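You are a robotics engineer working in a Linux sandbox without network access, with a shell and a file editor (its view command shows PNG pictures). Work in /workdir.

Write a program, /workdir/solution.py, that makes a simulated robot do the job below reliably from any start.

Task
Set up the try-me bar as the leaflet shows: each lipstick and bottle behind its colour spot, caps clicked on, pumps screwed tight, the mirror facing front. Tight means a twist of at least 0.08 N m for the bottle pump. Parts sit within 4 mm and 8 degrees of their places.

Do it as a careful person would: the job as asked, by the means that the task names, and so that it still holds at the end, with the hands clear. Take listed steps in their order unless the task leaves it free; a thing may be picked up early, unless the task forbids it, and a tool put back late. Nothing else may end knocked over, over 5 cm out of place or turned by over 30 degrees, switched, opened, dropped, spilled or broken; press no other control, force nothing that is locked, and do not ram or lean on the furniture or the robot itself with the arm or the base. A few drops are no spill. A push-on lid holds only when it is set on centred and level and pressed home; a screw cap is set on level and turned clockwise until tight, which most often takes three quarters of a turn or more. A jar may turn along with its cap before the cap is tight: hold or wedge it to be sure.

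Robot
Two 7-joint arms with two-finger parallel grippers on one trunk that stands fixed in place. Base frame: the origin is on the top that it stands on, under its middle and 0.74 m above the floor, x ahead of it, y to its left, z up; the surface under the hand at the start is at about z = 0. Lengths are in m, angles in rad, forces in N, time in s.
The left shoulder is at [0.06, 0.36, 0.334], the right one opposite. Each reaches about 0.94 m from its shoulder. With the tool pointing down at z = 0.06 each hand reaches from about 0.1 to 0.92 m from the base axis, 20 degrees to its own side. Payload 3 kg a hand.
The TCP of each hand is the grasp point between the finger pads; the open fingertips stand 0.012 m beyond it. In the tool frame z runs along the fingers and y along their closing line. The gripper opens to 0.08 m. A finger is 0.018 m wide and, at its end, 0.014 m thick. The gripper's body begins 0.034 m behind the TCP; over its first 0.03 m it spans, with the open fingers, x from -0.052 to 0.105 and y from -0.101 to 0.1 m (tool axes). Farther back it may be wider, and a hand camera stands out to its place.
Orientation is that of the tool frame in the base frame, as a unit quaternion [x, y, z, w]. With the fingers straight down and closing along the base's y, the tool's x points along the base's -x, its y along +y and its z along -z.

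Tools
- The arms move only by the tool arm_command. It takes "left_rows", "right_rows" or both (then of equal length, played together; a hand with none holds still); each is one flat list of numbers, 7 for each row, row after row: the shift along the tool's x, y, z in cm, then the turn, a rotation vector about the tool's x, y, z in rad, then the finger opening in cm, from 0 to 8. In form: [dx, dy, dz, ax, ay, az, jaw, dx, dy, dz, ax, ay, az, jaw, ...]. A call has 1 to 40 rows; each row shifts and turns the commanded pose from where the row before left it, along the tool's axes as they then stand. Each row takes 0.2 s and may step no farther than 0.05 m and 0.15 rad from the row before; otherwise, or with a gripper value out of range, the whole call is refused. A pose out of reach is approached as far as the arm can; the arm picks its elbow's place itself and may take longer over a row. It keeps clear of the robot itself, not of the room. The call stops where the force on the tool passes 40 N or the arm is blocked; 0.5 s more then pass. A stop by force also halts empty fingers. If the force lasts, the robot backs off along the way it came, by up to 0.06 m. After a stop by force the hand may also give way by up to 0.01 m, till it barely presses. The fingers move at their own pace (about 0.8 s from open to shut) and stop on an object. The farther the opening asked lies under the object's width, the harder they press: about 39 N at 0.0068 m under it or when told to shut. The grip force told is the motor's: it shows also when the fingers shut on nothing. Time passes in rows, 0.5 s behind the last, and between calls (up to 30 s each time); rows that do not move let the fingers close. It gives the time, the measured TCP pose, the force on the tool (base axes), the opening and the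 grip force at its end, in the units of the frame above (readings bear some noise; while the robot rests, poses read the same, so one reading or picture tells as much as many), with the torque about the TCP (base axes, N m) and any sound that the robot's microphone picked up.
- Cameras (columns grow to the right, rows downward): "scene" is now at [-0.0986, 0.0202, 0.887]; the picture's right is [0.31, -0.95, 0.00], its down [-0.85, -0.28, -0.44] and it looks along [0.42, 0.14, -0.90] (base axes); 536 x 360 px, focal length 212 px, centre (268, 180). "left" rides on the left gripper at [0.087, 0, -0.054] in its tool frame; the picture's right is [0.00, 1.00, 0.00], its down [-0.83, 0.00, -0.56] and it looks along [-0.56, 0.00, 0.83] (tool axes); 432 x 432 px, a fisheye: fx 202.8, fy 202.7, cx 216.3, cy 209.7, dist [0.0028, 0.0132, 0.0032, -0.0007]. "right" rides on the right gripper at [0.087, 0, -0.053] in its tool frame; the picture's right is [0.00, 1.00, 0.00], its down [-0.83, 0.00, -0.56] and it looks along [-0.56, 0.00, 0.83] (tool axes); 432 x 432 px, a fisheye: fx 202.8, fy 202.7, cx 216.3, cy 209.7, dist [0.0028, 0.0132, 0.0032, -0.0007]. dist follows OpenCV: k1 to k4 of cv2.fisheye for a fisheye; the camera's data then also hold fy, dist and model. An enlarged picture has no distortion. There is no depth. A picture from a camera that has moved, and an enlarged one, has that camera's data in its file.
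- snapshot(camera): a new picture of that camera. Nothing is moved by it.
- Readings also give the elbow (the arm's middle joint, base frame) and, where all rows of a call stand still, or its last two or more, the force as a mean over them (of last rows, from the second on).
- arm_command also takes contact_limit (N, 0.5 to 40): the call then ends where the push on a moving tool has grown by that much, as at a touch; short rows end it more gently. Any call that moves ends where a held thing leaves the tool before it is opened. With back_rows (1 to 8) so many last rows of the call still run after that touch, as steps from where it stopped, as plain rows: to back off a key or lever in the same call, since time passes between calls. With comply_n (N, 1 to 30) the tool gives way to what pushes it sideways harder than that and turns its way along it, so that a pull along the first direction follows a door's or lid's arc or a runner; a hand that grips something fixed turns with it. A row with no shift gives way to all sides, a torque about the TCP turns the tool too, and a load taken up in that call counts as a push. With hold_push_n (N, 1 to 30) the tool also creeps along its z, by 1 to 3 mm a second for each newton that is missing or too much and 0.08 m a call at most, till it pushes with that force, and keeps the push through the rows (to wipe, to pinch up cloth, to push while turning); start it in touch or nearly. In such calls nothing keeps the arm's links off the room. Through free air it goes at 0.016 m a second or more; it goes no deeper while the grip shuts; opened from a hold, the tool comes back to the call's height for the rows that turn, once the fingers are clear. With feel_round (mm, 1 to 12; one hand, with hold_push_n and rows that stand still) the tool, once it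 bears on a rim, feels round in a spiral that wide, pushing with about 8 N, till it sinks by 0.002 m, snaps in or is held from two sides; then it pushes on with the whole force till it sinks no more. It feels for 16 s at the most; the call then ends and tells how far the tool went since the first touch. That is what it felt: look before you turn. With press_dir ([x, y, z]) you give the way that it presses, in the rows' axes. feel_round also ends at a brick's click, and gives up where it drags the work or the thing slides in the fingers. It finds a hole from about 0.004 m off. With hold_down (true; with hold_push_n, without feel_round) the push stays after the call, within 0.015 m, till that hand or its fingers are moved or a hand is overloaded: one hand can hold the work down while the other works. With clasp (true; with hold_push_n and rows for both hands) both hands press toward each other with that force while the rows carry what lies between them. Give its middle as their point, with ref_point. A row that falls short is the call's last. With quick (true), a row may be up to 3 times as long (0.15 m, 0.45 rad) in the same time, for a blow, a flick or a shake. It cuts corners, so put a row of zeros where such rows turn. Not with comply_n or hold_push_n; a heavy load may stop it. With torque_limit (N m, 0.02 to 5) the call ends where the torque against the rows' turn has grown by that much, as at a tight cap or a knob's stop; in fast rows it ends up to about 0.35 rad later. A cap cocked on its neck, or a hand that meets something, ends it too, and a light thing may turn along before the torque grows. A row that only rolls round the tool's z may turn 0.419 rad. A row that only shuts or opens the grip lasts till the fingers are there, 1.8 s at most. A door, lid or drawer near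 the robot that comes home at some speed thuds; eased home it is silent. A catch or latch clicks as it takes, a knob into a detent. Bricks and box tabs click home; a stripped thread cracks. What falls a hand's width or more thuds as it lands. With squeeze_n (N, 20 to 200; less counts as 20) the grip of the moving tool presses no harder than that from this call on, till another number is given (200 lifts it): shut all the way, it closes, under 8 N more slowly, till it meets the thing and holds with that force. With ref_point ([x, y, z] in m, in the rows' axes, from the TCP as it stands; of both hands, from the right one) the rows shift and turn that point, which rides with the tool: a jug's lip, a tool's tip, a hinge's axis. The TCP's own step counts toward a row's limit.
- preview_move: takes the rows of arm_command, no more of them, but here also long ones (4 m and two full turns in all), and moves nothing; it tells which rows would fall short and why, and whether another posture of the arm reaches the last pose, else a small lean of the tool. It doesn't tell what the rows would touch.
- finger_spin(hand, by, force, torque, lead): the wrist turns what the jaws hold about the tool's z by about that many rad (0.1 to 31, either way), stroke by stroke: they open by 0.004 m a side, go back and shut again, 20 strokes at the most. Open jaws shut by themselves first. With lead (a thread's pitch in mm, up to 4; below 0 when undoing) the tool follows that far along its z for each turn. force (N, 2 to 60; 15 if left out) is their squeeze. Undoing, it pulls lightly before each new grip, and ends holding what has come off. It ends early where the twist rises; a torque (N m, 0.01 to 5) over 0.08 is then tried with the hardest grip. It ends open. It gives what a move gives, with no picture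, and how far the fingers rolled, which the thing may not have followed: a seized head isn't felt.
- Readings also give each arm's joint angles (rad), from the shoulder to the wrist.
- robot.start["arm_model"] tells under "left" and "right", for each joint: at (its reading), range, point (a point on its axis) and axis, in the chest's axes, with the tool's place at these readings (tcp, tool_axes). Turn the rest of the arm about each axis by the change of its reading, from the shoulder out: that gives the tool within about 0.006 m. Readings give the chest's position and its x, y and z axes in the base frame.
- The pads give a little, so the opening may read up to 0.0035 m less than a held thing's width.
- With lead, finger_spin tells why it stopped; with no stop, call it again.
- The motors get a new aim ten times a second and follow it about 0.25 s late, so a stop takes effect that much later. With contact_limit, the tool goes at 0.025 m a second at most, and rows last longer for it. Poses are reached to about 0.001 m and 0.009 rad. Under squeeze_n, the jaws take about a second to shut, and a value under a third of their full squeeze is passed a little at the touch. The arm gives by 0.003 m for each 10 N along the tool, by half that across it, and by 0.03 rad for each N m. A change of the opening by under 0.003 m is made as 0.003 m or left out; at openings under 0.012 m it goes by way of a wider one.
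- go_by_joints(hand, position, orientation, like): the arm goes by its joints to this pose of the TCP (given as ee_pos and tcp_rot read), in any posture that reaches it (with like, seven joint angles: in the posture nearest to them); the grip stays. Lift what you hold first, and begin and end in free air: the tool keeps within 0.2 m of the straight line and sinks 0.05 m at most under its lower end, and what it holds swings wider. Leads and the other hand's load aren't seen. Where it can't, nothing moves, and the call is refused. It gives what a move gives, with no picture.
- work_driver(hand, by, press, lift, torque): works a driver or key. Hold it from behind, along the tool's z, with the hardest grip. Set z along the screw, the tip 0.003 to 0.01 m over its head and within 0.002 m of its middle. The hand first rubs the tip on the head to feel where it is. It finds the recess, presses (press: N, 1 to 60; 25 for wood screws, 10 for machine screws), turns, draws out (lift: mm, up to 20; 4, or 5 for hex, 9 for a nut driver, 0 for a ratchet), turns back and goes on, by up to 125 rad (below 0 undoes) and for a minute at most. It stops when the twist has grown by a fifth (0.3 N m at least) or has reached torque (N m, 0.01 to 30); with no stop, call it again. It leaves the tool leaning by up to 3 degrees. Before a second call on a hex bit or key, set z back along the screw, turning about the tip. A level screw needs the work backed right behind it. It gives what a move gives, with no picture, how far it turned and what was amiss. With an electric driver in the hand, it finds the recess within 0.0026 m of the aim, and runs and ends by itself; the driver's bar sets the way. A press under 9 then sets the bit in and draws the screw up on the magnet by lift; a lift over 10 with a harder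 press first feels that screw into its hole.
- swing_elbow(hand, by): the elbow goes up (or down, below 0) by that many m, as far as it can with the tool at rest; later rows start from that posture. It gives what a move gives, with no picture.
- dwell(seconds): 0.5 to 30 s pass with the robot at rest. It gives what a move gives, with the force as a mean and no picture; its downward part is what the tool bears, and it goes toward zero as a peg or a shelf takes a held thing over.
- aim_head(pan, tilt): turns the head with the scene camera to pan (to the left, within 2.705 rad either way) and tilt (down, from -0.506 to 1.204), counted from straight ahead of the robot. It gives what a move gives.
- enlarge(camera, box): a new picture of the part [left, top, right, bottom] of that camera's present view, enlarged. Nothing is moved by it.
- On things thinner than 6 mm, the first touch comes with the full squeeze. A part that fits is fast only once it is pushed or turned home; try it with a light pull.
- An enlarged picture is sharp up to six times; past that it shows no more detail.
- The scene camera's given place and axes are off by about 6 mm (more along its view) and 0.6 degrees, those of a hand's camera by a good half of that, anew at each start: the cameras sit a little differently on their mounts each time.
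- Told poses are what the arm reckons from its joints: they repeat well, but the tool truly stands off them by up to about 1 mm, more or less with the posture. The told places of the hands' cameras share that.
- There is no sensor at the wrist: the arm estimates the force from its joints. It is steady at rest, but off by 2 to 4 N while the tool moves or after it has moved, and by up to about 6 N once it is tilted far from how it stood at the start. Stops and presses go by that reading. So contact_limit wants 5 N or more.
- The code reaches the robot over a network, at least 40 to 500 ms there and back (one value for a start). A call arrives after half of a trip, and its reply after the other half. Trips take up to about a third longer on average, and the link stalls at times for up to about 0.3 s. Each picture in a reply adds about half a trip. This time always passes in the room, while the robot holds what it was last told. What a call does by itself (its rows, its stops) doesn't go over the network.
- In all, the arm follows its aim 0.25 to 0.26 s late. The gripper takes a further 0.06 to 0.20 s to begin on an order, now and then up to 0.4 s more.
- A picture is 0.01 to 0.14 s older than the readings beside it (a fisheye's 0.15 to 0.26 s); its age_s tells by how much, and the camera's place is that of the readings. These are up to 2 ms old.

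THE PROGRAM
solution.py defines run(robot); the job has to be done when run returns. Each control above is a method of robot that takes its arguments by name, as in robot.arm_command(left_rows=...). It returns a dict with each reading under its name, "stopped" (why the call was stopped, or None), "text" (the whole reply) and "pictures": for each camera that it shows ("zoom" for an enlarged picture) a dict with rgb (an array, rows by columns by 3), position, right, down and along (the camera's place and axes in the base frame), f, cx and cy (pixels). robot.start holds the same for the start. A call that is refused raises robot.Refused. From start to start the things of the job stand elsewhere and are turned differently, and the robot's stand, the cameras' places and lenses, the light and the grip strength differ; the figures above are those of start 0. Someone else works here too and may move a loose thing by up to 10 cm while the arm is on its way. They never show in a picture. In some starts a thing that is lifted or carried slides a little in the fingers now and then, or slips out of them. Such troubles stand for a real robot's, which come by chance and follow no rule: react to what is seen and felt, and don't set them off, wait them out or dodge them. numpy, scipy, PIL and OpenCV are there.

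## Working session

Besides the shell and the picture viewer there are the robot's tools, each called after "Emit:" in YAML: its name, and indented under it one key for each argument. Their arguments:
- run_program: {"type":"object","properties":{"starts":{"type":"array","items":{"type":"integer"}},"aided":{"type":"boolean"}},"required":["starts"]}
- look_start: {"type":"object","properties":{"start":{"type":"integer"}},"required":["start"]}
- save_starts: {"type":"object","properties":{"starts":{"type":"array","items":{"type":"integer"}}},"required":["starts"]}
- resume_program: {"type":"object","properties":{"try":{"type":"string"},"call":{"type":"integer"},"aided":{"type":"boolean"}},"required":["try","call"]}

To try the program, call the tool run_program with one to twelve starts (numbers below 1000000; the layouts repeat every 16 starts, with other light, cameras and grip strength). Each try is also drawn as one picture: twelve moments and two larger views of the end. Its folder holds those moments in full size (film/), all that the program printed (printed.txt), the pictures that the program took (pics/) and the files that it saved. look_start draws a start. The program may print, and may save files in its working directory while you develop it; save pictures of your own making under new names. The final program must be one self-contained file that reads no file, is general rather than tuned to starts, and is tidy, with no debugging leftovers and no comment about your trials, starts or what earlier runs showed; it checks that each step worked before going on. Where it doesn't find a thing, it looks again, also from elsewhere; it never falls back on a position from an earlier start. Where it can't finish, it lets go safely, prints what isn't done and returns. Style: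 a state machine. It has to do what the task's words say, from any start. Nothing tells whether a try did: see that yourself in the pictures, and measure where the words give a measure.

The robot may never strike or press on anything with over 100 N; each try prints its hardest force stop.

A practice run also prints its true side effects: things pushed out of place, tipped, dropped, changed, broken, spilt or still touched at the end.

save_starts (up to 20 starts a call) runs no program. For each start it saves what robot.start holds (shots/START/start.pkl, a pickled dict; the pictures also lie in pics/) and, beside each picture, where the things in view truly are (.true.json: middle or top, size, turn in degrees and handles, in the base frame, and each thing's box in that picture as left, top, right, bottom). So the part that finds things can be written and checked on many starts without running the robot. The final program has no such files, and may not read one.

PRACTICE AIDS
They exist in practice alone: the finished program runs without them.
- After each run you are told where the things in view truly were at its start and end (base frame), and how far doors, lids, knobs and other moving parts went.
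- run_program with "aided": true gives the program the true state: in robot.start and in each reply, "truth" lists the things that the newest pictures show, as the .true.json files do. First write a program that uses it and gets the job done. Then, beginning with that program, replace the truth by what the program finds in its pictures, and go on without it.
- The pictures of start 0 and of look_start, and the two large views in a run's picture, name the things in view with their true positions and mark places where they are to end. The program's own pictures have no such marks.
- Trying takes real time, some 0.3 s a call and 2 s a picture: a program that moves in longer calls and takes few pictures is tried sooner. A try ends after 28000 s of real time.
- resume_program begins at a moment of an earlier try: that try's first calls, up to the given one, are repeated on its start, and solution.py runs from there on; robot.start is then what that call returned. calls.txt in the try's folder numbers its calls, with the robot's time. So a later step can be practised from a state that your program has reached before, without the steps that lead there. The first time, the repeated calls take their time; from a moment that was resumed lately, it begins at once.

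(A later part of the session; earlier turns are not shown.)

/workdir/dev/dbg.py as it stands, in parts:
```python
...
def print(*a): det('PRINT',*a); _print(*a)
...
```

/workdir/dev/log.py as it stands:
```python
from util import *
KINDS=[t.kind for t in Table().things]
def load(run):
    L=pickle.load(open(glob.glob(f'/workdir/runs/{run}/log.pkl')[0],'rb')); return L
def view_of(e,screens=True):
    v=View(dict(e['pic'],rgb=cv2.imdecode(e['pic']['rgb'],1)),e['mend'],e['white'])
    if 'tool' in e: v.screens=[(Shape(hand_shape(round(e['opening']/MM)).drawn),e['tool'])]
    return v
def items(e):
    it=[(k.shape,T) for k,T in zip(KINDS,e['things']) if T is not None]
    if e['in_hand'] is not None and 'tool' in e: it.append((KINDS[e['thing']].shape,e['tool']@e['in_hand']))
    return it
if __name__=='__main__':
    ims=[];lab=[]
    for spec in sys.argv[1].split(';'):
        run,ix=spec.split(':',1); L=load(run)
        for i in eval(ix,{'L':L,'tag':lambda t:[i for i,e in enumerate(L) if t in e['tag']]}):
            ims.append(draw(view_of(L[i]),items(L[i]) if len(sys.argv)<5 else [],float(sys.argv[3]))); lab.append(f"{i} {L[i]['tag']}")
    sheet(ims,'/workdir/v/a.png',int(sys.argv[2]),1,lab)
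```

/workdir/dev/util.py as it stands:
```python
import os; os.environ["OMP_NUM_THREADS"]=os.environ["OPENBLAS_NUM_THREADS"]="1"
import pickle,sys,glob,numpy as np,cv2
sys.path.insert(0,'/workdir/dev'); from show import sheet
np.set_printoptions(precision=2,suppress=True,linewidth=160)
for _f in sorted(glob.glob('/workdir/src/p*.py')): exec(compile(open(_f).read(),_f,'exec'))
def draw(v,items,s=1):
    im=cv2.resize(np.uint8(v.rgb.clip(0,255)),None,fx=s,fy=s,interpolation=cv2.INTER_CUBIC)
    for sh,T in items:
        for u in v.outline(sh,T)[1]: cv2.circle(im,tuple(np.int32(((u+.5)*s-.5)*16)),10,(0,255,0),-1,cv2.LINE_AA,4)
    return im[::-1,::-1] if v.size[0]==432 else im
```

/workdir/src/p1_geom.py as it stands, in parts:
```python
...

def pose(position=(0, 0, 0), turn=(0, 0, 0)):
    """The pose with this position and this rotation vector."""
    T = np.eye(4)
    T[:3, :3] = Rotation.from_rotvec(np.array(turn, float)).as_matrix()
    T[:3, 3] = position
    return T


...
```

```bash
cd /workdir; cp dev/old/final_041.py solution.py; grep -v "^    t=" runs/044_start95/detail.txt | cut -c1-260 | head -120
```

```text
  seen#24 bar 0.92
  seen#24 petal lipstick 0.25
  seen#24 pecan bottle 0.79
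  seen#24 buff bottle 0.45
survey t=1094.5 wall 0.685 bar[326  17] lea[430  67] pec[367  62] buf LOST rub[357 317] cor[200 173] pet LOST plu[221 234] pum LOST pum LOST pum LOST mir[275 355] mir[277 355] swa[ 409 -270] cap[114  30] cap[175  21] cap[108 -33] cap[171  64]
  round#25+4 buff bottle lead [359 140  64] like 0.27 at [367.4 118.5  47.6] lean 89 axis [0.01 1.   0.03] cpu 17
  round#29+4 buff bottle lead [499 425   4] like 0.02 at [489.4 440.7  47.3] lean 130 axis [ 0.   -0.76 -0.65] cpu 6
  round#33+5 buff bottle lead [464 355  82] like 0.02 at [491.8 393.8  30.1] lean 123 axis [ 0.26  0.8  -0.54] cpu 8
  round#38+4 petal lipstick lead [339 190  10] like 0.71 at [359.1 191.3   9.6] lean 90 axis [ 1.   -0.02 -0.  ] cpu 5
  round#42+4 pump lead [489 400  16] like 0.60 at [480.4 389.5  13.6] lean 93 axis [ 0.43  0.9  -0.05] cpu 6
  round#46+4 pump lead [364 130  70] like 0.50 at [369.3 128.9  75.5] lean 0 axis [ 0. -0.  1.] cpu 7
PRINT examine: the buff bottle is not in sight
    joints [ 0.3 -0.4 -0.8  2.  -0.3  1.4  0.2]
  seen#62 bar 0.91
  seen#62 pecan bottle 0.80
  seen#62 buff bottle 0.66
survey t=1380.4 wall 0.685 bar[326  17] lea[430  67] pec[367  62] buf[369 128] rub[357 317] cor[200 173] pet[323 192] plu[221 234] pum LOST pum[482 393] pum[369 128] mir[275 355] mir[277 355] swa[ 409 -270] cap[114  30] cap[175  21] cap[108 -33] cap[171  64]
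  TRUE pet.lip[359. 191.  10.]/90 bot.pum[481. 389.  14.]/93
== t=1380.4 pump->pump of the pecan bottle left cost 55.2 h12 tilt58 w25 at [482. 394.] cpu 1.1 FALLEN 93 lean 35/58 to [368.  63.  72.]
  close#64 reach share 0.85 [-0.5 -0.2  0.4][-0.1 -0.  -0.2]
  grip#65 [ 2.1 -0.7 -1.5][ 0. -0.  0.]
      true-nominal (cam,y,up) [-0.8 -0.3  0.8] tilt 1 nominal tilt 0.5
  load#66 [0.  0.2 0. ][-0.  0.  0.]
  bar#68 share 0.87 [0.2 0.9 0.3][-0. -0.  0.]
  short 2.7
  seen#69 pump 0.71
  seen#69 pump 0.80
  TRUE pet.lip[359. 191.  10.]/90
== t=1447.6 pump->pump of the buff bottle left cost 9.7 h18 tilt-0 w25 at [369. 129.] cpu 1.6 FALLEN 0 lean 0/0 to [369. 129.  72.]
  close#71 reach share 0.84 [ 1.5 -0.2 -0. ][-0. -0. -0.]
  grip#72 [ 0.7 -0.3  0.1][-0.  0. -0.]
      true-nominal (cam,y,up) [-2.2 -0.4 -1.9] tilt 1 nominal tilt 0.3
  load#73 [ 0.9  0.3 -0. ][-0.  0.  0.]
  bar#74 share 0.21 
PRINT seat: the buff bottle is not where it was
      true-nominal (cam,y,up) [-1.9  0.1 -1.7] tilt 1 nominal tilt 0.3
  load#75 [ 0.7  0.5 -0. ][-0.  0. -0.]
  bar#76 share 0.23 
PRINT seat: the buff bottle is not where it was
      true-nominal (cam,y,up) [-2.  -0.6 -2. ] tilt 1 nominal tilt 0.1
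  load#77 [ 0.8 -0.2  0. ][0. 0. 0.]
  bar#77 share 0.23 [ 0. -0.  0.][-0. -0. -0.]
  short 0.1
  round#78+4 pump lead [367 130  75] like 0.23 at [358.3 124.4  70.9] lean 29 axis [0.47 0.13 0.87] cpu 7
PRINT inspect: the pump is not where it was put
  seen#94 bar 0.93
  seen#94 pump 0.48
  seen#94 pump 0.61
  seen#94 pecan bottle 0.67
  seen#94 buff bottle 0.48
  seen#94 pump 0.61
  seen#94 pump 0.63
survey t=1614.7 wall 0.685 bar[326  17] lea[431  67] pec[367  62] buf[369 128] rub[357 317] cor[200 173] pet[323 192] plu[221 234] pum LOST pum[367  62] pum[369 128] mir[275 355] mir[277 355] swa[ 409 -270] cap[114  30] cap[175  21] cap[108 -33] cap[171  64]
PRINT Not done: pump of the buff bottle, pump of the pecan bottle, swab pot, mirror, ruby lipstick, coral lipstick, petal lipstick, plum lipstick, cap of the ruby lipstick, cap of the coral lipstick, cap of the petal lipstick, cap of the plum lipstick
```

```bash
cd /workdir/dev; python3 log.py "044_start95:[68,74,76]" 3 0.7 plain
```

```text
(no output)
```

View /workdir/v/a.png

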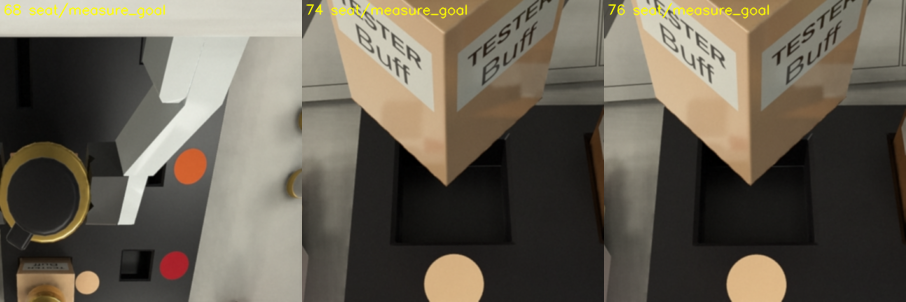

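```bash
cd /workdir; cat src/p*.py > solution.py; awk 'length>120{print FNR": "length}' solution.py; diff solution.py dev/old/final_041.py | grep -c '^[<>]'; grep -n -i "truth\|open(\|pickle\|debug\|trial\|LOOSE_HOLD" solution.py; python3 -c "import solution"; rm -rf __pycache__; cp solution.py dev/old/final_045.py
```

```text
37
```

Emit:
run_program:
  starts: [230,231,232,233,234,235,236,237,238,239,240,241]

```text
start 230: the program ran to its end; ended at 1325 s after 614 calls; force stops 0; side effects: none; picture: runs/045_start230/film.png
truly, at the start (base frame, m): try-me bar middle [0.382, 0.073, 0.016], turned -78.0 degrees; ruby tester lipstick middle [0.482, 0.341, 0.035], turned -90.0 degrees; coral tester lipstick middle [0.302, 0.306, 0.035], turned -103.0 degrees; petal tester lipstick middle [0.355, 0.327, 0.035], turned -107.0 degrees; plum tester lipstick middle [0.229, 0.253, 0.035], turned -43.0 degrees; buff tester bottle middle [0.438, -0.183, 0.037], turned -11.0 degrees; pecan tester bottle middle [0.437, -0.122, 0.037], turned -82.0 degrees; tester mirror middle [0.393, 0.485, 0.067], turned -57.0 degrees; swab pot middle [0.556, -0.183, 0.039], turned 88.0 degrees; lipstick cap middle [0.193, 0.102, 0.021], turned 28.0 degrees; lipstick cap middle [0.216, 0.177, 0.021], turned 35.0 degrees; lipstick cap middle [0.238, 0.028, 0.021], turned 73.0 degrees; lipstick cap middle [0.146, 0.08, 0.021], turned -89.0 degrees; bottle pump middle [0.357, -0.185, 0.052], turned -96.0 degrees; bottle pump middle [0.35, -0.248, 0.052], turned -96.0 degrees; try-me bar leaflet middle [0.642, 0.122, 0.133], turned -90.0 degrees
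truly, at the end (base frame, m): try-me bar middle [0.382, 0.073, 0.016], turned -78.0 degrees; ruby tester lipstick middle [0.334, 0.165, 0.051], turned -78.0 degrees; coral tester lipstick middle [0.348, 0.1, 0.051], turned 102.0 degrees; petal tester lipstick middle [0.362, 0.036, 0.051], turned 102.0 degrees; plum tester lipstick middle [0.376, -0.029, 0.051], turned -168.0 degrees; buff tester bottle middle [0.398, 0.191, 0.047], turned 103.0 degrees; pecan tester bottle middle [0.412, 0.127, 0.047], turned -167.0 degrees; tester mirror middle [0.44, 0.048, 0.073], turned -77.0 degrees; swab pot middle [0.444, -0.028, 0.051], turned 85.0 degrees; lipstick cap middle [0.376, -0.029, 0.073], turned -142.0 degrees; lipstick cap middle [0.362, 0.036, 0.073], turned 46.0 degrees; lipstick cap middle [0.348, 0.1, 0.073], turned -155.0 degrees; lipstick cap middle [0.334, 0.165, 0.073], turned -151.0 degrees; bottle pump middle [0.412, 0.127, 0.068], turned 178.0 degrees; bottle pump middle [0.398, 0.191, 0.068], turned -2.0 degrees; shipping label middle [0.22, 0.74, 0.075], turned -90.0 degrees
The try-me bar is set up.

start 231: the program ran to its end; ended at 1317 s after 656 calls; force stops 0; side effects: none; picture: runs/045_start231/film.png
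truly, at the start (base frame, m): try-me bar middle [0.36, -0.032, 0.016], turned -93.0 degrees; ruby tester lipstick middle [0.444, 0.254, 0.035], turned -82.0 degrees; coral tester lipstick middle [0.197, 0.046, 0.035], turned -88.0 degrees; petal tester lipstick middle [0.323, 0.151, 0.035], turned -119.0 degrees; plum tester lipstick middle [0.233, 0.241, 0.035], turned -39.0 degrees; buff tester bottle middle [0.41, -0.38, 0.037], turned -107.0 degrees; pecan tester bottle middle [0.415, -0.242, 0.037], turned -67.0 degrees; tester mirror middle [0.36, 0.324, 0.067], turned -113.0 degrees; swab pot middle [0.536, -0.282, 0.039], turned 107.0 degrees; lipstick cap middle [0.247, 0.054, 0.021], turned -89.0 degrees; lipstick cap middle [0.229, -0.031, 0.021], turned 72.0 degrees; lipstick cap middle [0.316, -0.223, 0.021], turned 68.0 degrees; bottle pump middle [0.332, -0.325, 0.052], turned -112.0 degrees; bottle pump middle [0.308, -0.384, 0.052], turned -112.0 degrees; try-me bar leaflet middle [0.582, -0.016, 0.133], turned -90.0 degrees; pump holder middle [0.32, -0.355, 0.028], turned -112.0 degrees
truly, at the end (base frame, m): try-me bar middle [0.36, -0.032, 0.016], turned -93.0 degrees; ruby tester lipstick middle [0.337, 0.068, 0.051], turned -3.0 degrees; coral tester lipstick middle [0.334, 0.002, 0.051], turned 87.0 degrees; petal tester lipstick middle [0.331, -0.064, 0.051], turned -93.0 degrees; plum tester lipstick middle [0.327, -0.129, 0.051], turned 177.0 degrees; buff tester bottle middle [0.406, 0.077, 0.047], turned 177.0 degrees; pecan tester bottle middle [0.403, 0.011, 0.047], turned -92.0 degrees; tester mirror middle [0.413, -0.072, 0.072], turned -93.0 degrees; swab pot middle [0.394, -0.147, 0.051], turned 60.0 degrees; lipstick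 cap middle [0.337, 0.068, 0.073], turned -93.0 degrees; lipstick cap middle [0.331, -0.064, 0.073], turned 74.0 degrees; lipstick cap middle [0.327, -0.129, 0.073], turned 5.0 degrees; lipstick cap middle [0.334, 0.002, 0.073], turned -85.0 degrees; bottle pump middle [0.406, 0.077, 0.068], turned 153.0 degrees; bottle pump middle [0.403, 0.011, 0.068], turned -145.0 degrees
The try-me bar is set up.

start 232: the program ran to its end; ended at 1593 s after 798 calls; force stops 0; side effects: none; picture: runs/045_start232/film.png
truly, at the start (base frame, m): try-me bar middle [0.391, 0.019, 0.016], turned -87.0 degrees; ruby tester lipstick middle [0.435, 0.333, 0.035], turned -43.0 degrees; coral tester lipstick middle [0.338, 0.219, 0.035], turned -108.0 degrees; petal tester lipstick middle [0.446, 0.216, 0.035], turned -60.0 degrees; plum tester lipstick middle [0.247, 0.215, 0.035], turned -66.0 degrees; buff tester bottle middle [0.407, -0.254, 0.037], turned -88.0 degrees; pecan tester bottle middle [0.41, -0.195, 0.037], turned -61.0 degrees; tester mirror middle [0.307, 0.444, 0.067], turned -68.0 degrees; swab pot middle [0.506, -0.217, 0.039], turned 93.0 degrees; lipstick cap middle [0.198, 0.108, 0.021], turned 113.0 degrees; lipstick cap middle [0.2, -0.005, 0.021], turned 118.0 degrees; lipstick cap middle [0.246, 0.064, 0.021], turned -1.0 degrees; lipstick cap middle [0.243, -0.132, 0.021], turned 121.0 degrees; bottle pump middle [0.283, -0.199, 0.052], turned -64.0 degrees; bottle pump middle [0.311, -0.257, 0.052], turned -64.0 degrees; broad security case middle [0.445, -0.39, 0.038], turned -86.0 degrees
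truly, at the end (base frame, m): try-me bar middle [0.391, 0.019, 0.016], turned -87.0 degrees; ruby tester lipstick middle [0.357, 0.116, 0.051], turned 93.0 degrees; coral tester lipstick middle [0.361, 0.05, 0.051], turned 3.0 degrees; petal tester lipstick middle [0.365, -0.016, 0.051], turned -87.0 degrees; plum tester lipstick middle [0.369, -0.081, 0.051], turned -87.0 degrees; buff tester bottle middle [0.424, 0.134, 0.047], turned -86.0 degrees; pecan tester bottle middle [0.428, 0.068, 0.047], turned -175.0 degrees; tester mirror middle [0.445, -0.013, 0.073], turned -87.0 degrees; swab pot middle [0.437, -0.09, 0.051], turned 97.0 degrees; lipstick cap middle [0.361, 0.05, 0.073], turned 139.0 degrees; lipstick cap middle [0.369, -0.081, 0.073], turned -46.0 degrees; lipstick cap middle [0.357, 0.116, 0.073], turned -1.0 degrees; lipstick cap middle [0.365, -0.016, 0.073], turned -9.0 degrees; bottle pump middle [0.424, 0.134, 0.068], turned -176.0 degrees; bottle pump middle [0.428, 0.068, 0.068], turned -174.0 degrees
carry: the right hand has lost what it held
The try-me bar is set up.

start 233: the program ran to its end; ended at 1318 s after 632 calls; force stops 0; side effects: none; picture: runs/045_start233/film.png
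truly, at the start (base frame, m): try-me bar middle [0.348, -0.021, 0.016], turned -112.0 degrees; ruby tester lipstick middle [0.463, 0.182, 0.035], turned -105.0 degrees; coral tester lipstick middle [0.188, 0.167, 0.035], turned -126.0 degrees; petal tester lipstick middle [0.301, 0.236, 0.035], turned 13.0 degrees; plum tester lipstick middle [0.364, 0.215, 0.035], turned -58.0 degrees; buff tester bottle middle [0.441, -0.337, 0.037], turned -131.0 degrees; pecan tester bottle middle [0.356, -0.251, 0.037], turned -74.0 degrees; tester mirror middle [0.375, 0.389, 0.067], turned -82.0 degrees; swab pot middle [0.449, -0.241, 0.039], turned 87.0 degrees; lipstick cap middle [0.172, -0.093, 0.021], turned 99.0 degrees; lipstick cap middle [0.194, 0.033, 0.021], turned 169.0 degrees; lipstick cap middle [0.167, -0.015, 0.021], turned 136.0 degrees; bottle pump middle [0.283, -0.265, 0.052], turned -93.0 degrees; bottle pump middle [0.28, -0.329, 0.052], turned -93.0 degrees; try-me bar leaflet middle [0.592, -0.046, 0.133], turned -90.0 degrees; pump holder middle [0.282, -0.297, 0.028], turned -93.0 degrees
truly, at the end (base frame, m): try-me bar middle [0.348, -0.021, 0.016], turned -112.0 degrees; ruby tester lipstick middle [0.358, 0.082, 0.051], turned -112.0 degrees; coral tester lipstick middle [0.334, 0.019, 0.051], turned 68.0 degrees; petal tester lipstick middle [0.311, -0.042, 0.051], turned 158.0 degrees; plum tester lipstick middle [0.285, -0.102, 0.051], turned -111.0 degrees; buff tester bottle middle [0.427, 0.068, 0.047], turned -110.0 degrees; pecan tester bottle middle [0.402, 0.007, 0.047], turned -111.0 degrees; tester mirror middle [0.383, -0.074, 0.073], turned -111.0 degrees; swab pot middle [0.345, -0.141, 0.051], turned 66.0 degrees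; lipstick cap middle [0.285, -0.102, 0.073], turned -46.0 degrees; lipstick cap middle [0.334, 0.019, 0.073], turned -54.0 degrees; lipstick cap middle [0.358, 0.082, 0.073], turned -66.0 degrees; lipstick cap middle [0.311, -0.042, 0.073], turned -97.0 degrees; bottle pump middle [0.427, 0.068, 0.068], turned 11.0 degrees; bottle pump middle [0.402, 0.007, 0.068], turned 25.0 degrees
The try-me bar is set up.

start 234: the program ran to its end; ended at 1355 s after 652 calls; force stops 0; side effects: none; picture: runs/045_start234/film.png
truly, at the start (base frame, m): try-me bar middle [0.357, 0.045, 0.016], turned -85.0 degrees; ruby tester lipstick middle [0.385, 0.309, 0.035], turned -37.0 degrees; coral tester lipstick middle [0.426, 0.302, 0.035], turned -175.0 degrees; petal tester lipstick middle [0.31, 0.247, 0.035], turned -80.0 degrees; plum tester lipstick middle [0.224, 0.338, 0.035], turned -109.0 degrees; buff tester bottle middle [0.437, -0.307, 0.037], turned -79.0 degrees; pecan tester bottle middle [0.431, -0.215, 0.037], turned -91.0 degrees; tester mirror middle [0.348, 0.471, 0.067], turned -74.0 degrees; swab pot middle [0.522, -0.199, 0.039], turned 108.0 degrees; lipstick cap middle [0.197, -0.036, 0.021], turned -32.0 degrees; lipstick cap middle [0.2, 0.038, 0.021], turned 70.0 degrees; lipstick cap middle [0.255, -0.146, 0.021], turned 86.0 degrees; bottle pump middle [0.342, -0.188, 0.052], turned -112.0 degrees; bottle pump middle [0.318, -0.247, 0.052], turned -112.0 degrees; try-me bar leaflet middle [0.57, 0.078, 0.133], turned -86.0 degrees; broad security case middle [0.445, -0.39, 0.038], turned -86.0 degrees
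truly, at the end (base frame, m): try-me bar middle [0.357, 0.045, 0.016], turned -85.0 degrees; ruby tester lipstick middle [0.32, 0.141, 0.051], turned 5.0 degrees; coral tester lipstick middle [0.327, 0.075, 0.051], turned -175.0 degrees; petal tester lipstick middle [0.332, 0.01, 0.051], turned -85.0 degrees; plum tester lipstick middle [0.338, -0.056, 0.051], turned -85.0 degrees; buff tester bottle middle [0.387, 0.16, 0.047], turned -84.0 degrees; pecan tester bottle middle [0.392, 0.094, 0.047], turned 96.0 degrees; tester mirror middle [0.409, 0.013, 0.073], turned -85.0 degrees; swab pot middle [0.407, -0.063, 0.051], turned 83.0 degrees; lipstick cap middle [0.332, 0.01, 0.073], turned 74.0 degrees; lipstick cap middle [0.338, -0.056, 0.073], turned -164.0 degrees; lipstick cap middle [0.327, 0.075, 0.073], turned -63.0 degrees; lipstick cap middle [0.32, 0.141, 0.073], turned -75.0 degrees; bottle pump middle [0.392, 0.094, 0.068], turned -168.0 degrees; bottle pump middle [0.387, 0.16, 0.068], turned 36.0 degrees
The try-me bar is set up.

start 235: the program ran to its end; ended at 1339 s after 686 calls; force stops 0; side effects: none; picture: runs/045_start235/film.png
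truly, at the start (base frame, m): try-me bar middle [0.333, 0.006, 0.016], turned -94.0 degrees; ruby tester lipstick middle [0.419, 0.192, 0.035], turned -64.0 degrees; coral tester lipstick middle [0.253, 0.242, 0.035], turned -66.0 degrees; petal tester lipstick middle [0.351, 0.23, 0.035], turned -114.0 degrees; plum tester lipstick middle [0.183, 0.127, 0.035], turned -172.0 degrees; buff tester bottle middle [0.279, -0.22, 0.037], turned 85.0 degrees; pecan tester bottle middle [0.41, -0.184, 0.037], turned -107.0 degrees; tester mirror middle [0.285, 0.406, 0.067], turned -76.0 degrees; swab pot middle [0.455, -0.246, 0.039], turned -117.0 degrees; lipstick cap middle [0.163, 0.024, 0.021], turned 119.0 degrees; lipstick cap middle [0.221, 0.046, 0.021], turned 90.0 degrees; lipstick cap middle [0.162, -0.054, 0.021], turned 107.0 degrees; bottle pump middle [0.192, -0.18, 0.052], turned -108.0 degrees; bottle pump middle [0.172, -0.241, 0.052], turned -108.0 degrees; try-me bar leaflet middle [0.579, 0.051, 0.133], turned -90.0 degrees; mirror rest middle [0.282, 0.405, 0.011], turned -76.0 degrees
truly, at the end (base frame, m): try-me bar middle [0.333, 0.006, 0.016], turned -94.0 degrees; ruby tester lipstick middle [0.312, 0.107, 0.051], turned -94.0 degrees; coral tester lipstick middle [0.307, 0.041, 0.051], turned 176.0 degrees; petal tester lipstick middle [0.303, -0.025, 0.051], turned 86.0 degrees; plum tester lipstick middle [0.298, -0.09, 0.051], turned 176.0 degrees; buff tester bottle middle [0.38, 0.115, 0.047], turned 177.0 degrees; pecan tester bottle middle [0.376, 0.049, 0.047], turned 87.0 degrees; tester mirror middle [0.382, -0.034, 0.073], turned -94.0 degrees; swab pot middle [0.365, -0.109, 0.051], turned -120.0 degrees; lipstick cap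 middle [0.303, -0.025, 0.073], turned -92.0 degrees; lipstick cap middle [0.307, 0.041, 0.073], turned 83.0 degrees; lipstick cap middle [0.298, -0.09, 0.073], turned 117.0 degrees; lipstick cap middle [0.312, 0.107, 0.073], turned -67.0 degrees; bottle pump middle [0.38, 0.115, 0.068], turned 27.0 degrees; bottle pump middle [0.376, 0.049, 0.068], turned -168.0 degrees
reach: the cap is not where it should be
The try-me bar is set up.

start 236: the program ran to its end; ended at 1351 s after 664 calls; force stops 0; side effects: none; picture: runs/045_start236/film.png
truly, at the start (base frame, m): try-me bar middle [0.369, 0.055, 0.016], turned -85.0 degrees; ruby tester lipstick middle [0.464, 0.237, 0.035], turned -68.0 degrees; coral tester lipstick middle [0.246, 0.227, 0.035], turned -136.0 degrees; petal tester lipstick middle [0.401, 0.272, 0.035], turned -105.0 degrees; plum tester lipstick middle [0.299, 0.264, 0.035], turned -5.0 degrees; buff tester bottle middle [0.344, -0.186, 0.037], turned -101.0 degrees; pecan tester bottle middle [0.419, -0.188, 0.037], turned -89.0 degrees; tester mirror middle [0.477, 0.428, 0.067], turned -93.0 degrees; swab pot middle [0.574, -0.225, 0.039], turned 62.0 degrees; lipstick cap middle [0.228, 0.143, 0.021], turned 116.0 degrees; lipstick cap middle [0.204, 0.064, 0.021], turned 105.0 degrees; lipstick cap middle [0.214, 0.018, 0.021], turned 93.0 degrees; lipstick cap middle [0.221, -0.071, 0.021], turned 103.0 degrees; bottle pump middle [0.227, -0.137, 0.052], turned -109.0 degrees; bottle pump middle [0.206, -0.198, 0.052], turned -109.0 degrees; try-me bar leaflet middle [0.614, 0.063, 0.133], turned -84.0 degrees
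truly, at the end (base frame, m): try-me bar middle [0.369, 0.055, 0.016], turned -85.0 degrees; ruby tester lipstick middle [0.334, 0.151, 0.051], turned 94.0 degrees; coral tester lipstick middle [0.339, 0.086, 0.051], turned 95.0 degrees; petal tester lipstick middle [0.345, 0.02, 0.051], turned 5.0 degrees; plum tester lipstick middle [0.35, -0.045, 0.051], turned -175.0 degrees; buff tester bottle middle [0.4, 0.17, 0.047], turned -175.0 degrees; pecan tester bottle middle [0.406, 0.104, 0.047], turned -84.0 degrees; tester mirror middle [0.424, 0.023, 0.073], turned -85.0 degrees; swab pot middle [0.418, -0.054, 0.051], turned 36.0 degrees; lipstick cap middle [0.35, -0.045, 0.073], turned 118.0 degrees; lipstick cap middle [0.339, 0.086, 0.073], turned -29.0 degrees; lipstick cap middle [0.334, 0.151, 0.073], turned -54.0 degrees; lipstick cap middle [0.345, 0.02, 0.073], turned 47.0 degrees; bottle pump middle [0.4, 0.17, 0.068], turned 36.0 degrees; bottle pump middle [0.406, 0.104, 0.068], turned 142.0 degrees
reach: the cap is not where it should be
The try-me bar is set up.

start 237: the program ran to its end; ended at 1298 s after 649 calls; force stops 0; side effects: none; picture: runs/045_start237/film.png
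truly, at the start (base frame, m): try-me bar middle [0.305, 0.061, 0.016], turned -90.0 degrees; ruby tester lipstick middle [0.345, 0.367, 0.035], turned -94.0 degrees; coral tester lipstick middle [0.302, 0.312, 0.035], turned -129.0 degrees; petal tester lipstick middle [0.423, 0.26, 0.035], turned -86.0 degrees; plum tester lipstick middle [0.229, 0.271, 0.035], turned 61.0 degrees; buff tester bottle middle [0.36, -0.22, 0.037], turned -87.0 degrees; pecan tester bottle middle [0.427, -0.043, 0.037], turned -59.0 degrees; tester mirror middle [0.285, 0.478, 0.067], turned -80.0 degrees; swab pot middle [0.431, -0.157, 0.039], turned 110.0 degrees; lipstick cap middle [0.137, 0.096, 0.021], turned 89.0 degrees; lipstick cap middle [0.195, 0.194, 0.021], turned 75.0 degrees; lipstick cap middle [0.181, 0.085, 0.021], turned 75.0 degrees; bottle pump middle [0.259, -0.134, 0.052], turned -73.0 degrees; bottle pump middle [0.278, -0.196, 0.052], turned -73.0 degrees; pump holder middle [0.268, -0.165, 0.028], turned -73.0 degrees; try-me bar leaflet middle [0.588, 0.108, 0.133], turned -92.0 degrees
truly, at the end (base frame, m): try-me bar middle [0.305, 0.061, 0.016], turned -90.0 degrees; ruby tester lipstick middle [0.277, 0.159, 0.051], turned 180.0 degrees; coral tester lipstick middle [0.276, 0.094, 0.051], turned 0.0 degrees; petal tester lipstick middle [0.277, 0.028, 0.051], turned -90.0 degrees; plum tester lipstick middle [0.276, -0.038, 0.051], turned 0.0 degrees; buff tester bottle middle [0.345, 0.172, 0.047], turned -90.0 degrees; pecan tester bottle middle [0.345, 0.106, 0.047], turned -89.0 degrees; tester mirror middle [0.353, 0.024, 0.072], turned -90.0 degrees; swab pot middle [0.344, -0.052, 0.051], turned 110.0 degrees; lipstick cap middle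 [0.276, 0.094, 0.073], turned -15.0 degrees; lipstick cap middle [0.277, 0.028, 0.073], turned 86.0 degrees; lipstick cap middle [0.276, -0.038, 0.073], turned 78.0 degrees; lipstick cap middle [0.277, 0.159, 0.073], turned -62.0 degrees; bottle pump middle [0.345, 0.106, 0.068], turned 31.0 degrees; bottle pump middle [0.345, 0.172, 0.068], turned 166.0 degrees; shipping label middle [0.17, 0.74, 0.075], turned -90.0 degrees
The try-me bar is set up.

start 238: the program ran to its end; ended at 1412 s after 663 calls; force stops 0; side effects: none; picture: runs/045_start238/film.png
truly, at the start (base frame, m): try-me bar middle [0.367, 0.017, 0.016], turned -92.0 degrees; ruby tester lipstick middle [0.386, 0.346, 0.035], turned -88.0 degrees; coral tester lipstick middle [0.275, 0.275, 0.035], turned -138.0 degrees; petal tester lipstick middle [0.302, 0.2, 0.035], turned 51.0 degrees; plum tester lipstick middle [0.38, 0.261, 0.035], turned 74.0 degrees; buff tester bottle middle [0.412, -0.261, 0.037], turned -90.0 degrees; pecan tester bottle middle [0.394, -0.172, 0.037], turned -86.0 degrees; tester mirror middle [0.426, 0.444, 0.067], turned -94.0 degrees; swab pot middle [0.523, -0.137, 0.039], turned -84.0 degrees; lipstick cap middle [0.161, 0.083, 0.021], turned -74.0 degrees; lipstick cap middle [0.246, 0.085, 0.021], turned 62.0 degrees; lipstick cap middle [0.247, 0.033, 0.021], turned 74.0 degrees; lipstick cap middle [0.193, -0.063, 0.021], turned 114.0 degrees; bottle pump middle [0.323, -0.178, 0.052], turned -108.0 degrees; bottle pump middle [0.303, -0.239, 0.052], turned -108.0 degrees; try-me bar leaflet middle [0.611, 0.114, 0.133], turned -94.0 degrees
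truly, at the end (base frame, m): try-me bar middle [0.367, 0.017, 0.016], turned -92.0 degrees; ruby tester lipstick middle [0.343, 0.117, 0.051], turned -2.0 degrees; coral tester lipstick middle [0.341, 0.051, 0.051], turned 88.0 degrees; petal tester lipstick middle [0.339, -0.015, 0.051], turned -2.0 degrees; plum tester lipstick middle [0.337, -0.081, 0.051], turned 88.0 degrees; buff tester bottle middle [0.411, 0.128, 0.047], turned 90.0 degrees; pecan tester bottle middle [0.409, 0.062, 0.047], turned 90.0 degrees; tester mirror middle [0.419, -0.02, 0.073], turned -92.0 degrees; swab pot middle [0.404, -0.096, 0.051], turned 5.0 degrees; lipstick cap middle [0.339, -0.015, 0.073], turned -153.0 degrees; lipstick cap middle [0.343, 0.117, 0.073], turned -72.0 degrees; lipstick cap middle [0.341, 0.051, 0.073], turned 116.0 degrees; lipstick cap middle [0.337, -0.081, 0.073], turned -24.0 degrees; bottle pump middle [0.409, 0.062, 0.068], turned 164.0 degrees; bottle pump middle [0.411, 0.128, 0.068], turned 33.0 degrees
reach: the cap is not where it should be
The try-me bar is set up.

start 239: the program ran to its end; ended at 1745 s after 868 calls; force stops 0; side effects: none; picture: runs/045_start239/film.png
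truly, at the start (base frame, m): try-me bar middle [0.327, 0.017, 0.016], turned -92.0 degrees; ruby tester lipstick middle [0.358, 0.317, 0.035], turned -74.0 degrees; coral tester lipstick middle [0.201, 0.173, 0.035], turned -133.0 degrees; petal tester lipstick middle [0.325, 0.191, 0.035], turned -91.0 degrees; plum tester lipstick middle [0.223, 0.234, 0.035], turned -78.0 degrees; buff tester bottle middle [0.512, -0.255, 0.037], turned 33.0 degrees; pecan tester bottle middle [0.37, -0.201, 0.037], turned -50.0 degrees; tester mirror middle [0.281, 0.355, 0.067], turned -97.0 degrees; swab pot middle [0.41, -0.27, 0.039], turned 108.0 degrees; lipstick cap middle [0.116, 0.03, 0.021], turned 82.0 degrees; lipstick cap middle [0.173, 0.064, 0.021], turned 69.0 degrees; lipstick cap middle [0.176, 0.021, 0.021], turned -35.0 degrees; lipstick cap middle [0.11, -0.034, 0.021], turned -122.0 degrees; bottle pump middle [0.294, -0.194, 0.052], turned -95.0 degrees; bottle pump middle [0.289, -0.258, 0.052], turned -95.0 degrees; try-me bar leaflet middle [0.526, 0.07, 0.133], turned -87.0 degrees
truly, at the end (base frame, m): try-me bar middle [0.327, 0.017, 0.016], turned -92.0 degrees; ruby tester lipstick middle [0.302, 0.118, 0.051], turned 88.0 degrees; coral tester lipstick middle [0.301, 0.052, 0.051], turned 178.0 degrees; petal tester lipstick middle [0.299, -0.014, 0.051], turned -2.0 degrees; plum tester lipstick middle [0.297, -0.08, 0.051], turned 178.0 degrees; buff tester bottle middle [0.371, 0.128, 0.047], turned 0.0 degrees; pecan tester bottle middle [0.369, 0.062, 0.047], turned -2.0 degrees; tester mirror middle [0.379, -0.019, 0.073], turned -92.0 degrees; swab pot middle [0.364, -0.096, 0.051], turned 92.0 degrees; lipstick cap middle [0.299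, -0.014, 0.073], turned -160.0 degrees; lipstick cap middle [0.301, 0.052, 0.073], turned 80.0 degrees; lipstick cap middle [0.302, 0.118, 0.073], turned -46.0 degrees; bottle pump middle [0.371, 0.128, 0.068], turned 31.0 degrees; bottle pump middle [0.369, 0.062, 0.068], turned 152.0 degrees
reach: the cap is not where it should be
examine: the cap is not in sight
examine: the cap is not in sight
choose: the cap is not in sight, or not in reach
choose: the cap is not in sight, or not in reach
choose: the cap is not in sight, or not in reach
Not done: cap of the plum lipstick

start 240: the program ran to its end; ended at 1355 s after 657 calls; force stops 0; side effects: none; picture: runs/045_start240/film.png
truly, at the start (base frame, m): try-me bar middle [0.369, 0.036, 0.016], turned -95.0 degrees; ruby tester lipstick middle [0.454, 0.269, 0.035], turned -114.0 degrees; coral tester lipstick middle [0.334, 0.216, 0.035], turned -17.0 degrees; petal tester lipstick middle [0.386, 0.258, 0.035], turned -124.0 degrees; plum tester lipstick middle [0.253, 0.235, 0.035], turned -99.0 degrees; buff tester bottle middle [0.543, -0.147, 0.037], turned -104.0 degrees; pecan tester bottle middle [0.319, -0.178, 0.037], turned 139.0 degrees; tester mirror middle [0.416, 0.469, 0.067], turned -95.0 degrees; swab pot middle [0.607, -0.157, 0.039], turned 51.0 degrees; lipstick cap middle [0.248, 0.11, 0.021], turned 140.0 degrees; lipstick cap middle [0.215, 0.055, 0.021], turned 85.0 degrees; lipstick cap middle [0.25, -0.03, 0.021], turned 82.0 degrees; lipstick cap middle [0.186, -0.031, 0.021], turned 84.0 degrees; bottle pump middle [0.185, -0.155, 0.052], turned -52.0 degrees; bottle pump middle [0.224, -0.206, 0.052], turned -52.0 degrees; mirror rest middle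 [0.413, 0.469, 0.011], turned -95.0 degrees
truly, at the end (base frame, m): try-me bar middle [0.369, 0.036, 0.016], turned -95.0 degrees; ruby tester lipstick middle [0.349, 0.137, 0.051], turned -95.0 degrees; coral tester lipstick middle [0.344, 0.071, 0.051], turned 85.0 degrees; petal tester lipstick middle [0.339, 0.005, 0.051], turned 175.0 degrees; plum tester lipstick middle [0.333, -0.06, 0.051], turned 85.0 degrees; buff tester bottle middle [0.418, 0.145, 0.047], turned -94.0 degrees; pecan tester bottle middle [0.413, 0.079, 0.047], turned -94.0 degrees; tester mirror middle [0.418, -0.004, 0.073], turned -94.0 degrees; swab pot middle [0.399, -0.079, 0.051], turned -58.0 degrees; lipstick cap middle [0.339, 0.005, 0.073], turned 136.0 degrees; lipstick cap middle [0.344, 0.071, 0.073], turned -130.0 degrees; lipstick cap middle [0.333, -0.06, 0.073], turned 80.0 degrees; lipstick cap middle [0.349, 0.137, 0.073], turned -52.0 degrees; bottle pump middle [0.413, 0.079, 0.068], turned 176.0 degrees; bottle pump middle [0.418, 0.145, 0.068], turned 26.0 degrees
The try-me bar is set up.

start 241: the program ran to its end; ended at 1841 s after 836 calls; force stops 0; side effects: none; picture: runs/045_start241/film.png
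truly, at the start (base frame, m): try-me bar middle [0.366, 0.098, 0.016], turned -84.0 degrees; ruby tester lipstick middle [0.382, 0.364, 0.035], turned -84.0 degrees; coral tester lipstick middle [0.286, 0.307, 0.035], turned -119.0 degrees; petal tester lipstick middle [0.391, 0.299, 0.035], turned -73.0 degrees; plum tester lipstick middle [0.259, 0.361, 0.035], turned -73.0 degrees; buff tester bottle middle [0.354, -0.248, 0.037], turned -114.0 degrees; pecan tester bottle middle [0.389, -0.18, 0.037], turned -83.0 degrees; tester mirror middle [0.315, 0.497, 0.067], turned -121.0 degrees; swab pot middle [0.514, -0.15, 0.039], turned 26.0 degrees; lipstick cap middle [0.245, 0.03, 0.021], turned 93.0 degrees; bottle pump middle [0.203, -0.122, 0.052], turned -71.0 degrees; bottle pump middle [0.224, -0.182, 0.052], turned -71.0 degrees; try-me bar leaflet middle [0.595, 0.136, 0.133], turned -96.0 degrees; mirror rest middle [0.312, 0.498, 0.011], turned -121.0 degrees; broad security case middle [0.445, -0.34, 0.038], turned -86.0 degrees
truly, at the end (base frame, m): try-me bar middle [0.366, 0.098, 0.016], turned -84.0 degrees; ruby tester lipstick middle [0.328, 0.193, 0.051], turned -83.0 degrees; coral tester lipstick middle [0.335, 0.128, 0.051], turned 96.0 degrees; petal tester lipstick middle [0.342, 0.062, 0.051], turned 6.0 degrees; plum tester lipstick middle [0.349, -0.004, 0.051], turned 96.0 degrees; buff tester bottle middle [0.394, 0.214, 0.047], turned -83.0 degrees; pecan tester bottle middle [0.401, 0.148, 0.047], turned -83.0 degrees; tester mirror middle [0.425, 0.068, 0.072], turned -84.0 degrees; swab pot middle [0.418, -0.009, 0.051], turned -12.0 degrees; lipstick cap middle [0.335, 0.128, 0.073], turned 85.0 degrees; lipstick cap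 middle [0.349, -0.004, 0.073], turned -123.0 degrees; lipstick cap middle [0.342, 0.062, 0.073], turned 103.0 degrees; lipstick cap middle [0.268, -0.03, 0.021], turned 15.0 degrees; bottle pump middle [0.401, 0.148, 0.068], turned 172.0 degrees; bottle pump middle [0.394, 0.214, 0.068], turned 173.0 degrees
carry: the left hand has lost what it held
choose: the cap is not in sight, or not in reach
choose: the cap is not in sight, or not in reach
choose: the cap is not in sight, or not in reach
Not done: cap of the ruby lipstick
```

```bash
cd /workdir; python3 - <<'E'
import json,glob,numpy as np,cv2
rows=[]
for s,pt in ((239,(.09,0,.02)),(241,(.268,-.03,.02))):
    ims=[];hs=[]
    for f in sorted(glob.glob(f'runs/045_start{s}/pics/*zoom*.json')):
        d=json.load(open(f)); n=int(f.split('/')[-1].split('_')[0])
        p=np.array(d['position'])
        R=np.array([d['right'],d['down'],d['along']])
        if p[2]<.8 and n<600: continue
        im=cv2.imread(f[:-4]+'png')
        q=R@(np.array([.19,.05,0] if p[2]>.8 else pt)-p); u=q[:2]/q[2]*d['f']+(d['cx'],d['cy'])
        ok=abs(u[0]/im.shape[1]-.5)<.15 and abs(u[1]/im.shape[0]-.55)<.2 if p[2]>.8 else (0<u[0]<im.shape[1] and 0<u[1]<im.shape[0] and p[2]>.2)
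        if ok:
            im=cv2.resize(im,(480,320)); cv2.putText(im,f"{s} {n}",(5,20),0,.6,(0,0,255),2); (ims if p[2]>.8 else hs).append(im)
    print(s,len(ims),len(hs)); a=ims[:2]+hs[::max(len(hs)//4,1)][:4]; a+=[a[0]*0]*(6-len(a)); rows+= [np.hstack(a[:3]),np.hstack(a[3:])]
cv2.imwrite('v/a.png',np.vstack(rows))
E
cat dev/pl.py | head -40
```

```text
239 7 27
241 5 52
from log import *
import types,time
def fake_arm(g):
    a=Arm.__new__(Arm); a.sign=g; a.side=['left','right'][g<0]; a.shoulder=np.array([.06,.36*g,.334]); a.column=COLUMN,upright(*a.shoulder[:2]); a.doubts=[]; return a
def fake_rig(wall):
    r=types.SimpleNamespace(arms=[fake_arm(1),fake_arm(-1)],wall=wall)
    for a in r.arms: a.rig=r
    return r
def fake_job(run,i=None):
    L=load(run); j=Job.__new__(Job); j.table=Table()
    e=L[i] if i is not None else next(e for e in L if e['tag'].startswith('approach'))
    for t,T in zip(j.table.things,e['things']): t.pose=T
    j.table.clutter=np.load(f'/workdir/runs/{run}/clutter.npy'); j.wall=upright(float(open(f'/workdir/runs/{run}/detail.txt').read().split(' wall ')[1][:5]))
    j.rig=fake_rig(j.wall); j.cleared=set()
    j.steps=leaflet_steps([view_of(e) for e in L if e['tag'].startswith('calibrate/bar_views')],j.table.bar.pose)
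    return j
if __name__=='__main__':
    j=fake_job('018_start9',78); th=j.table.known(PUMP)[0]; rel=j.relief(th); arm=j.rig.arms[1]
    for hold,c in holds(PUMP):
        print(round(hold[2,3]/MM),round(lean_of(hold@DOWN)/DEG),[(round(yaw_of(s)/DEG),round(strain(arm,th.pose@s@hold),1),rel.crowding(th.pose@s@hold,.035)) for s in spins(PUMP) if strain(arm,th.pose@s@hold)<99])
```

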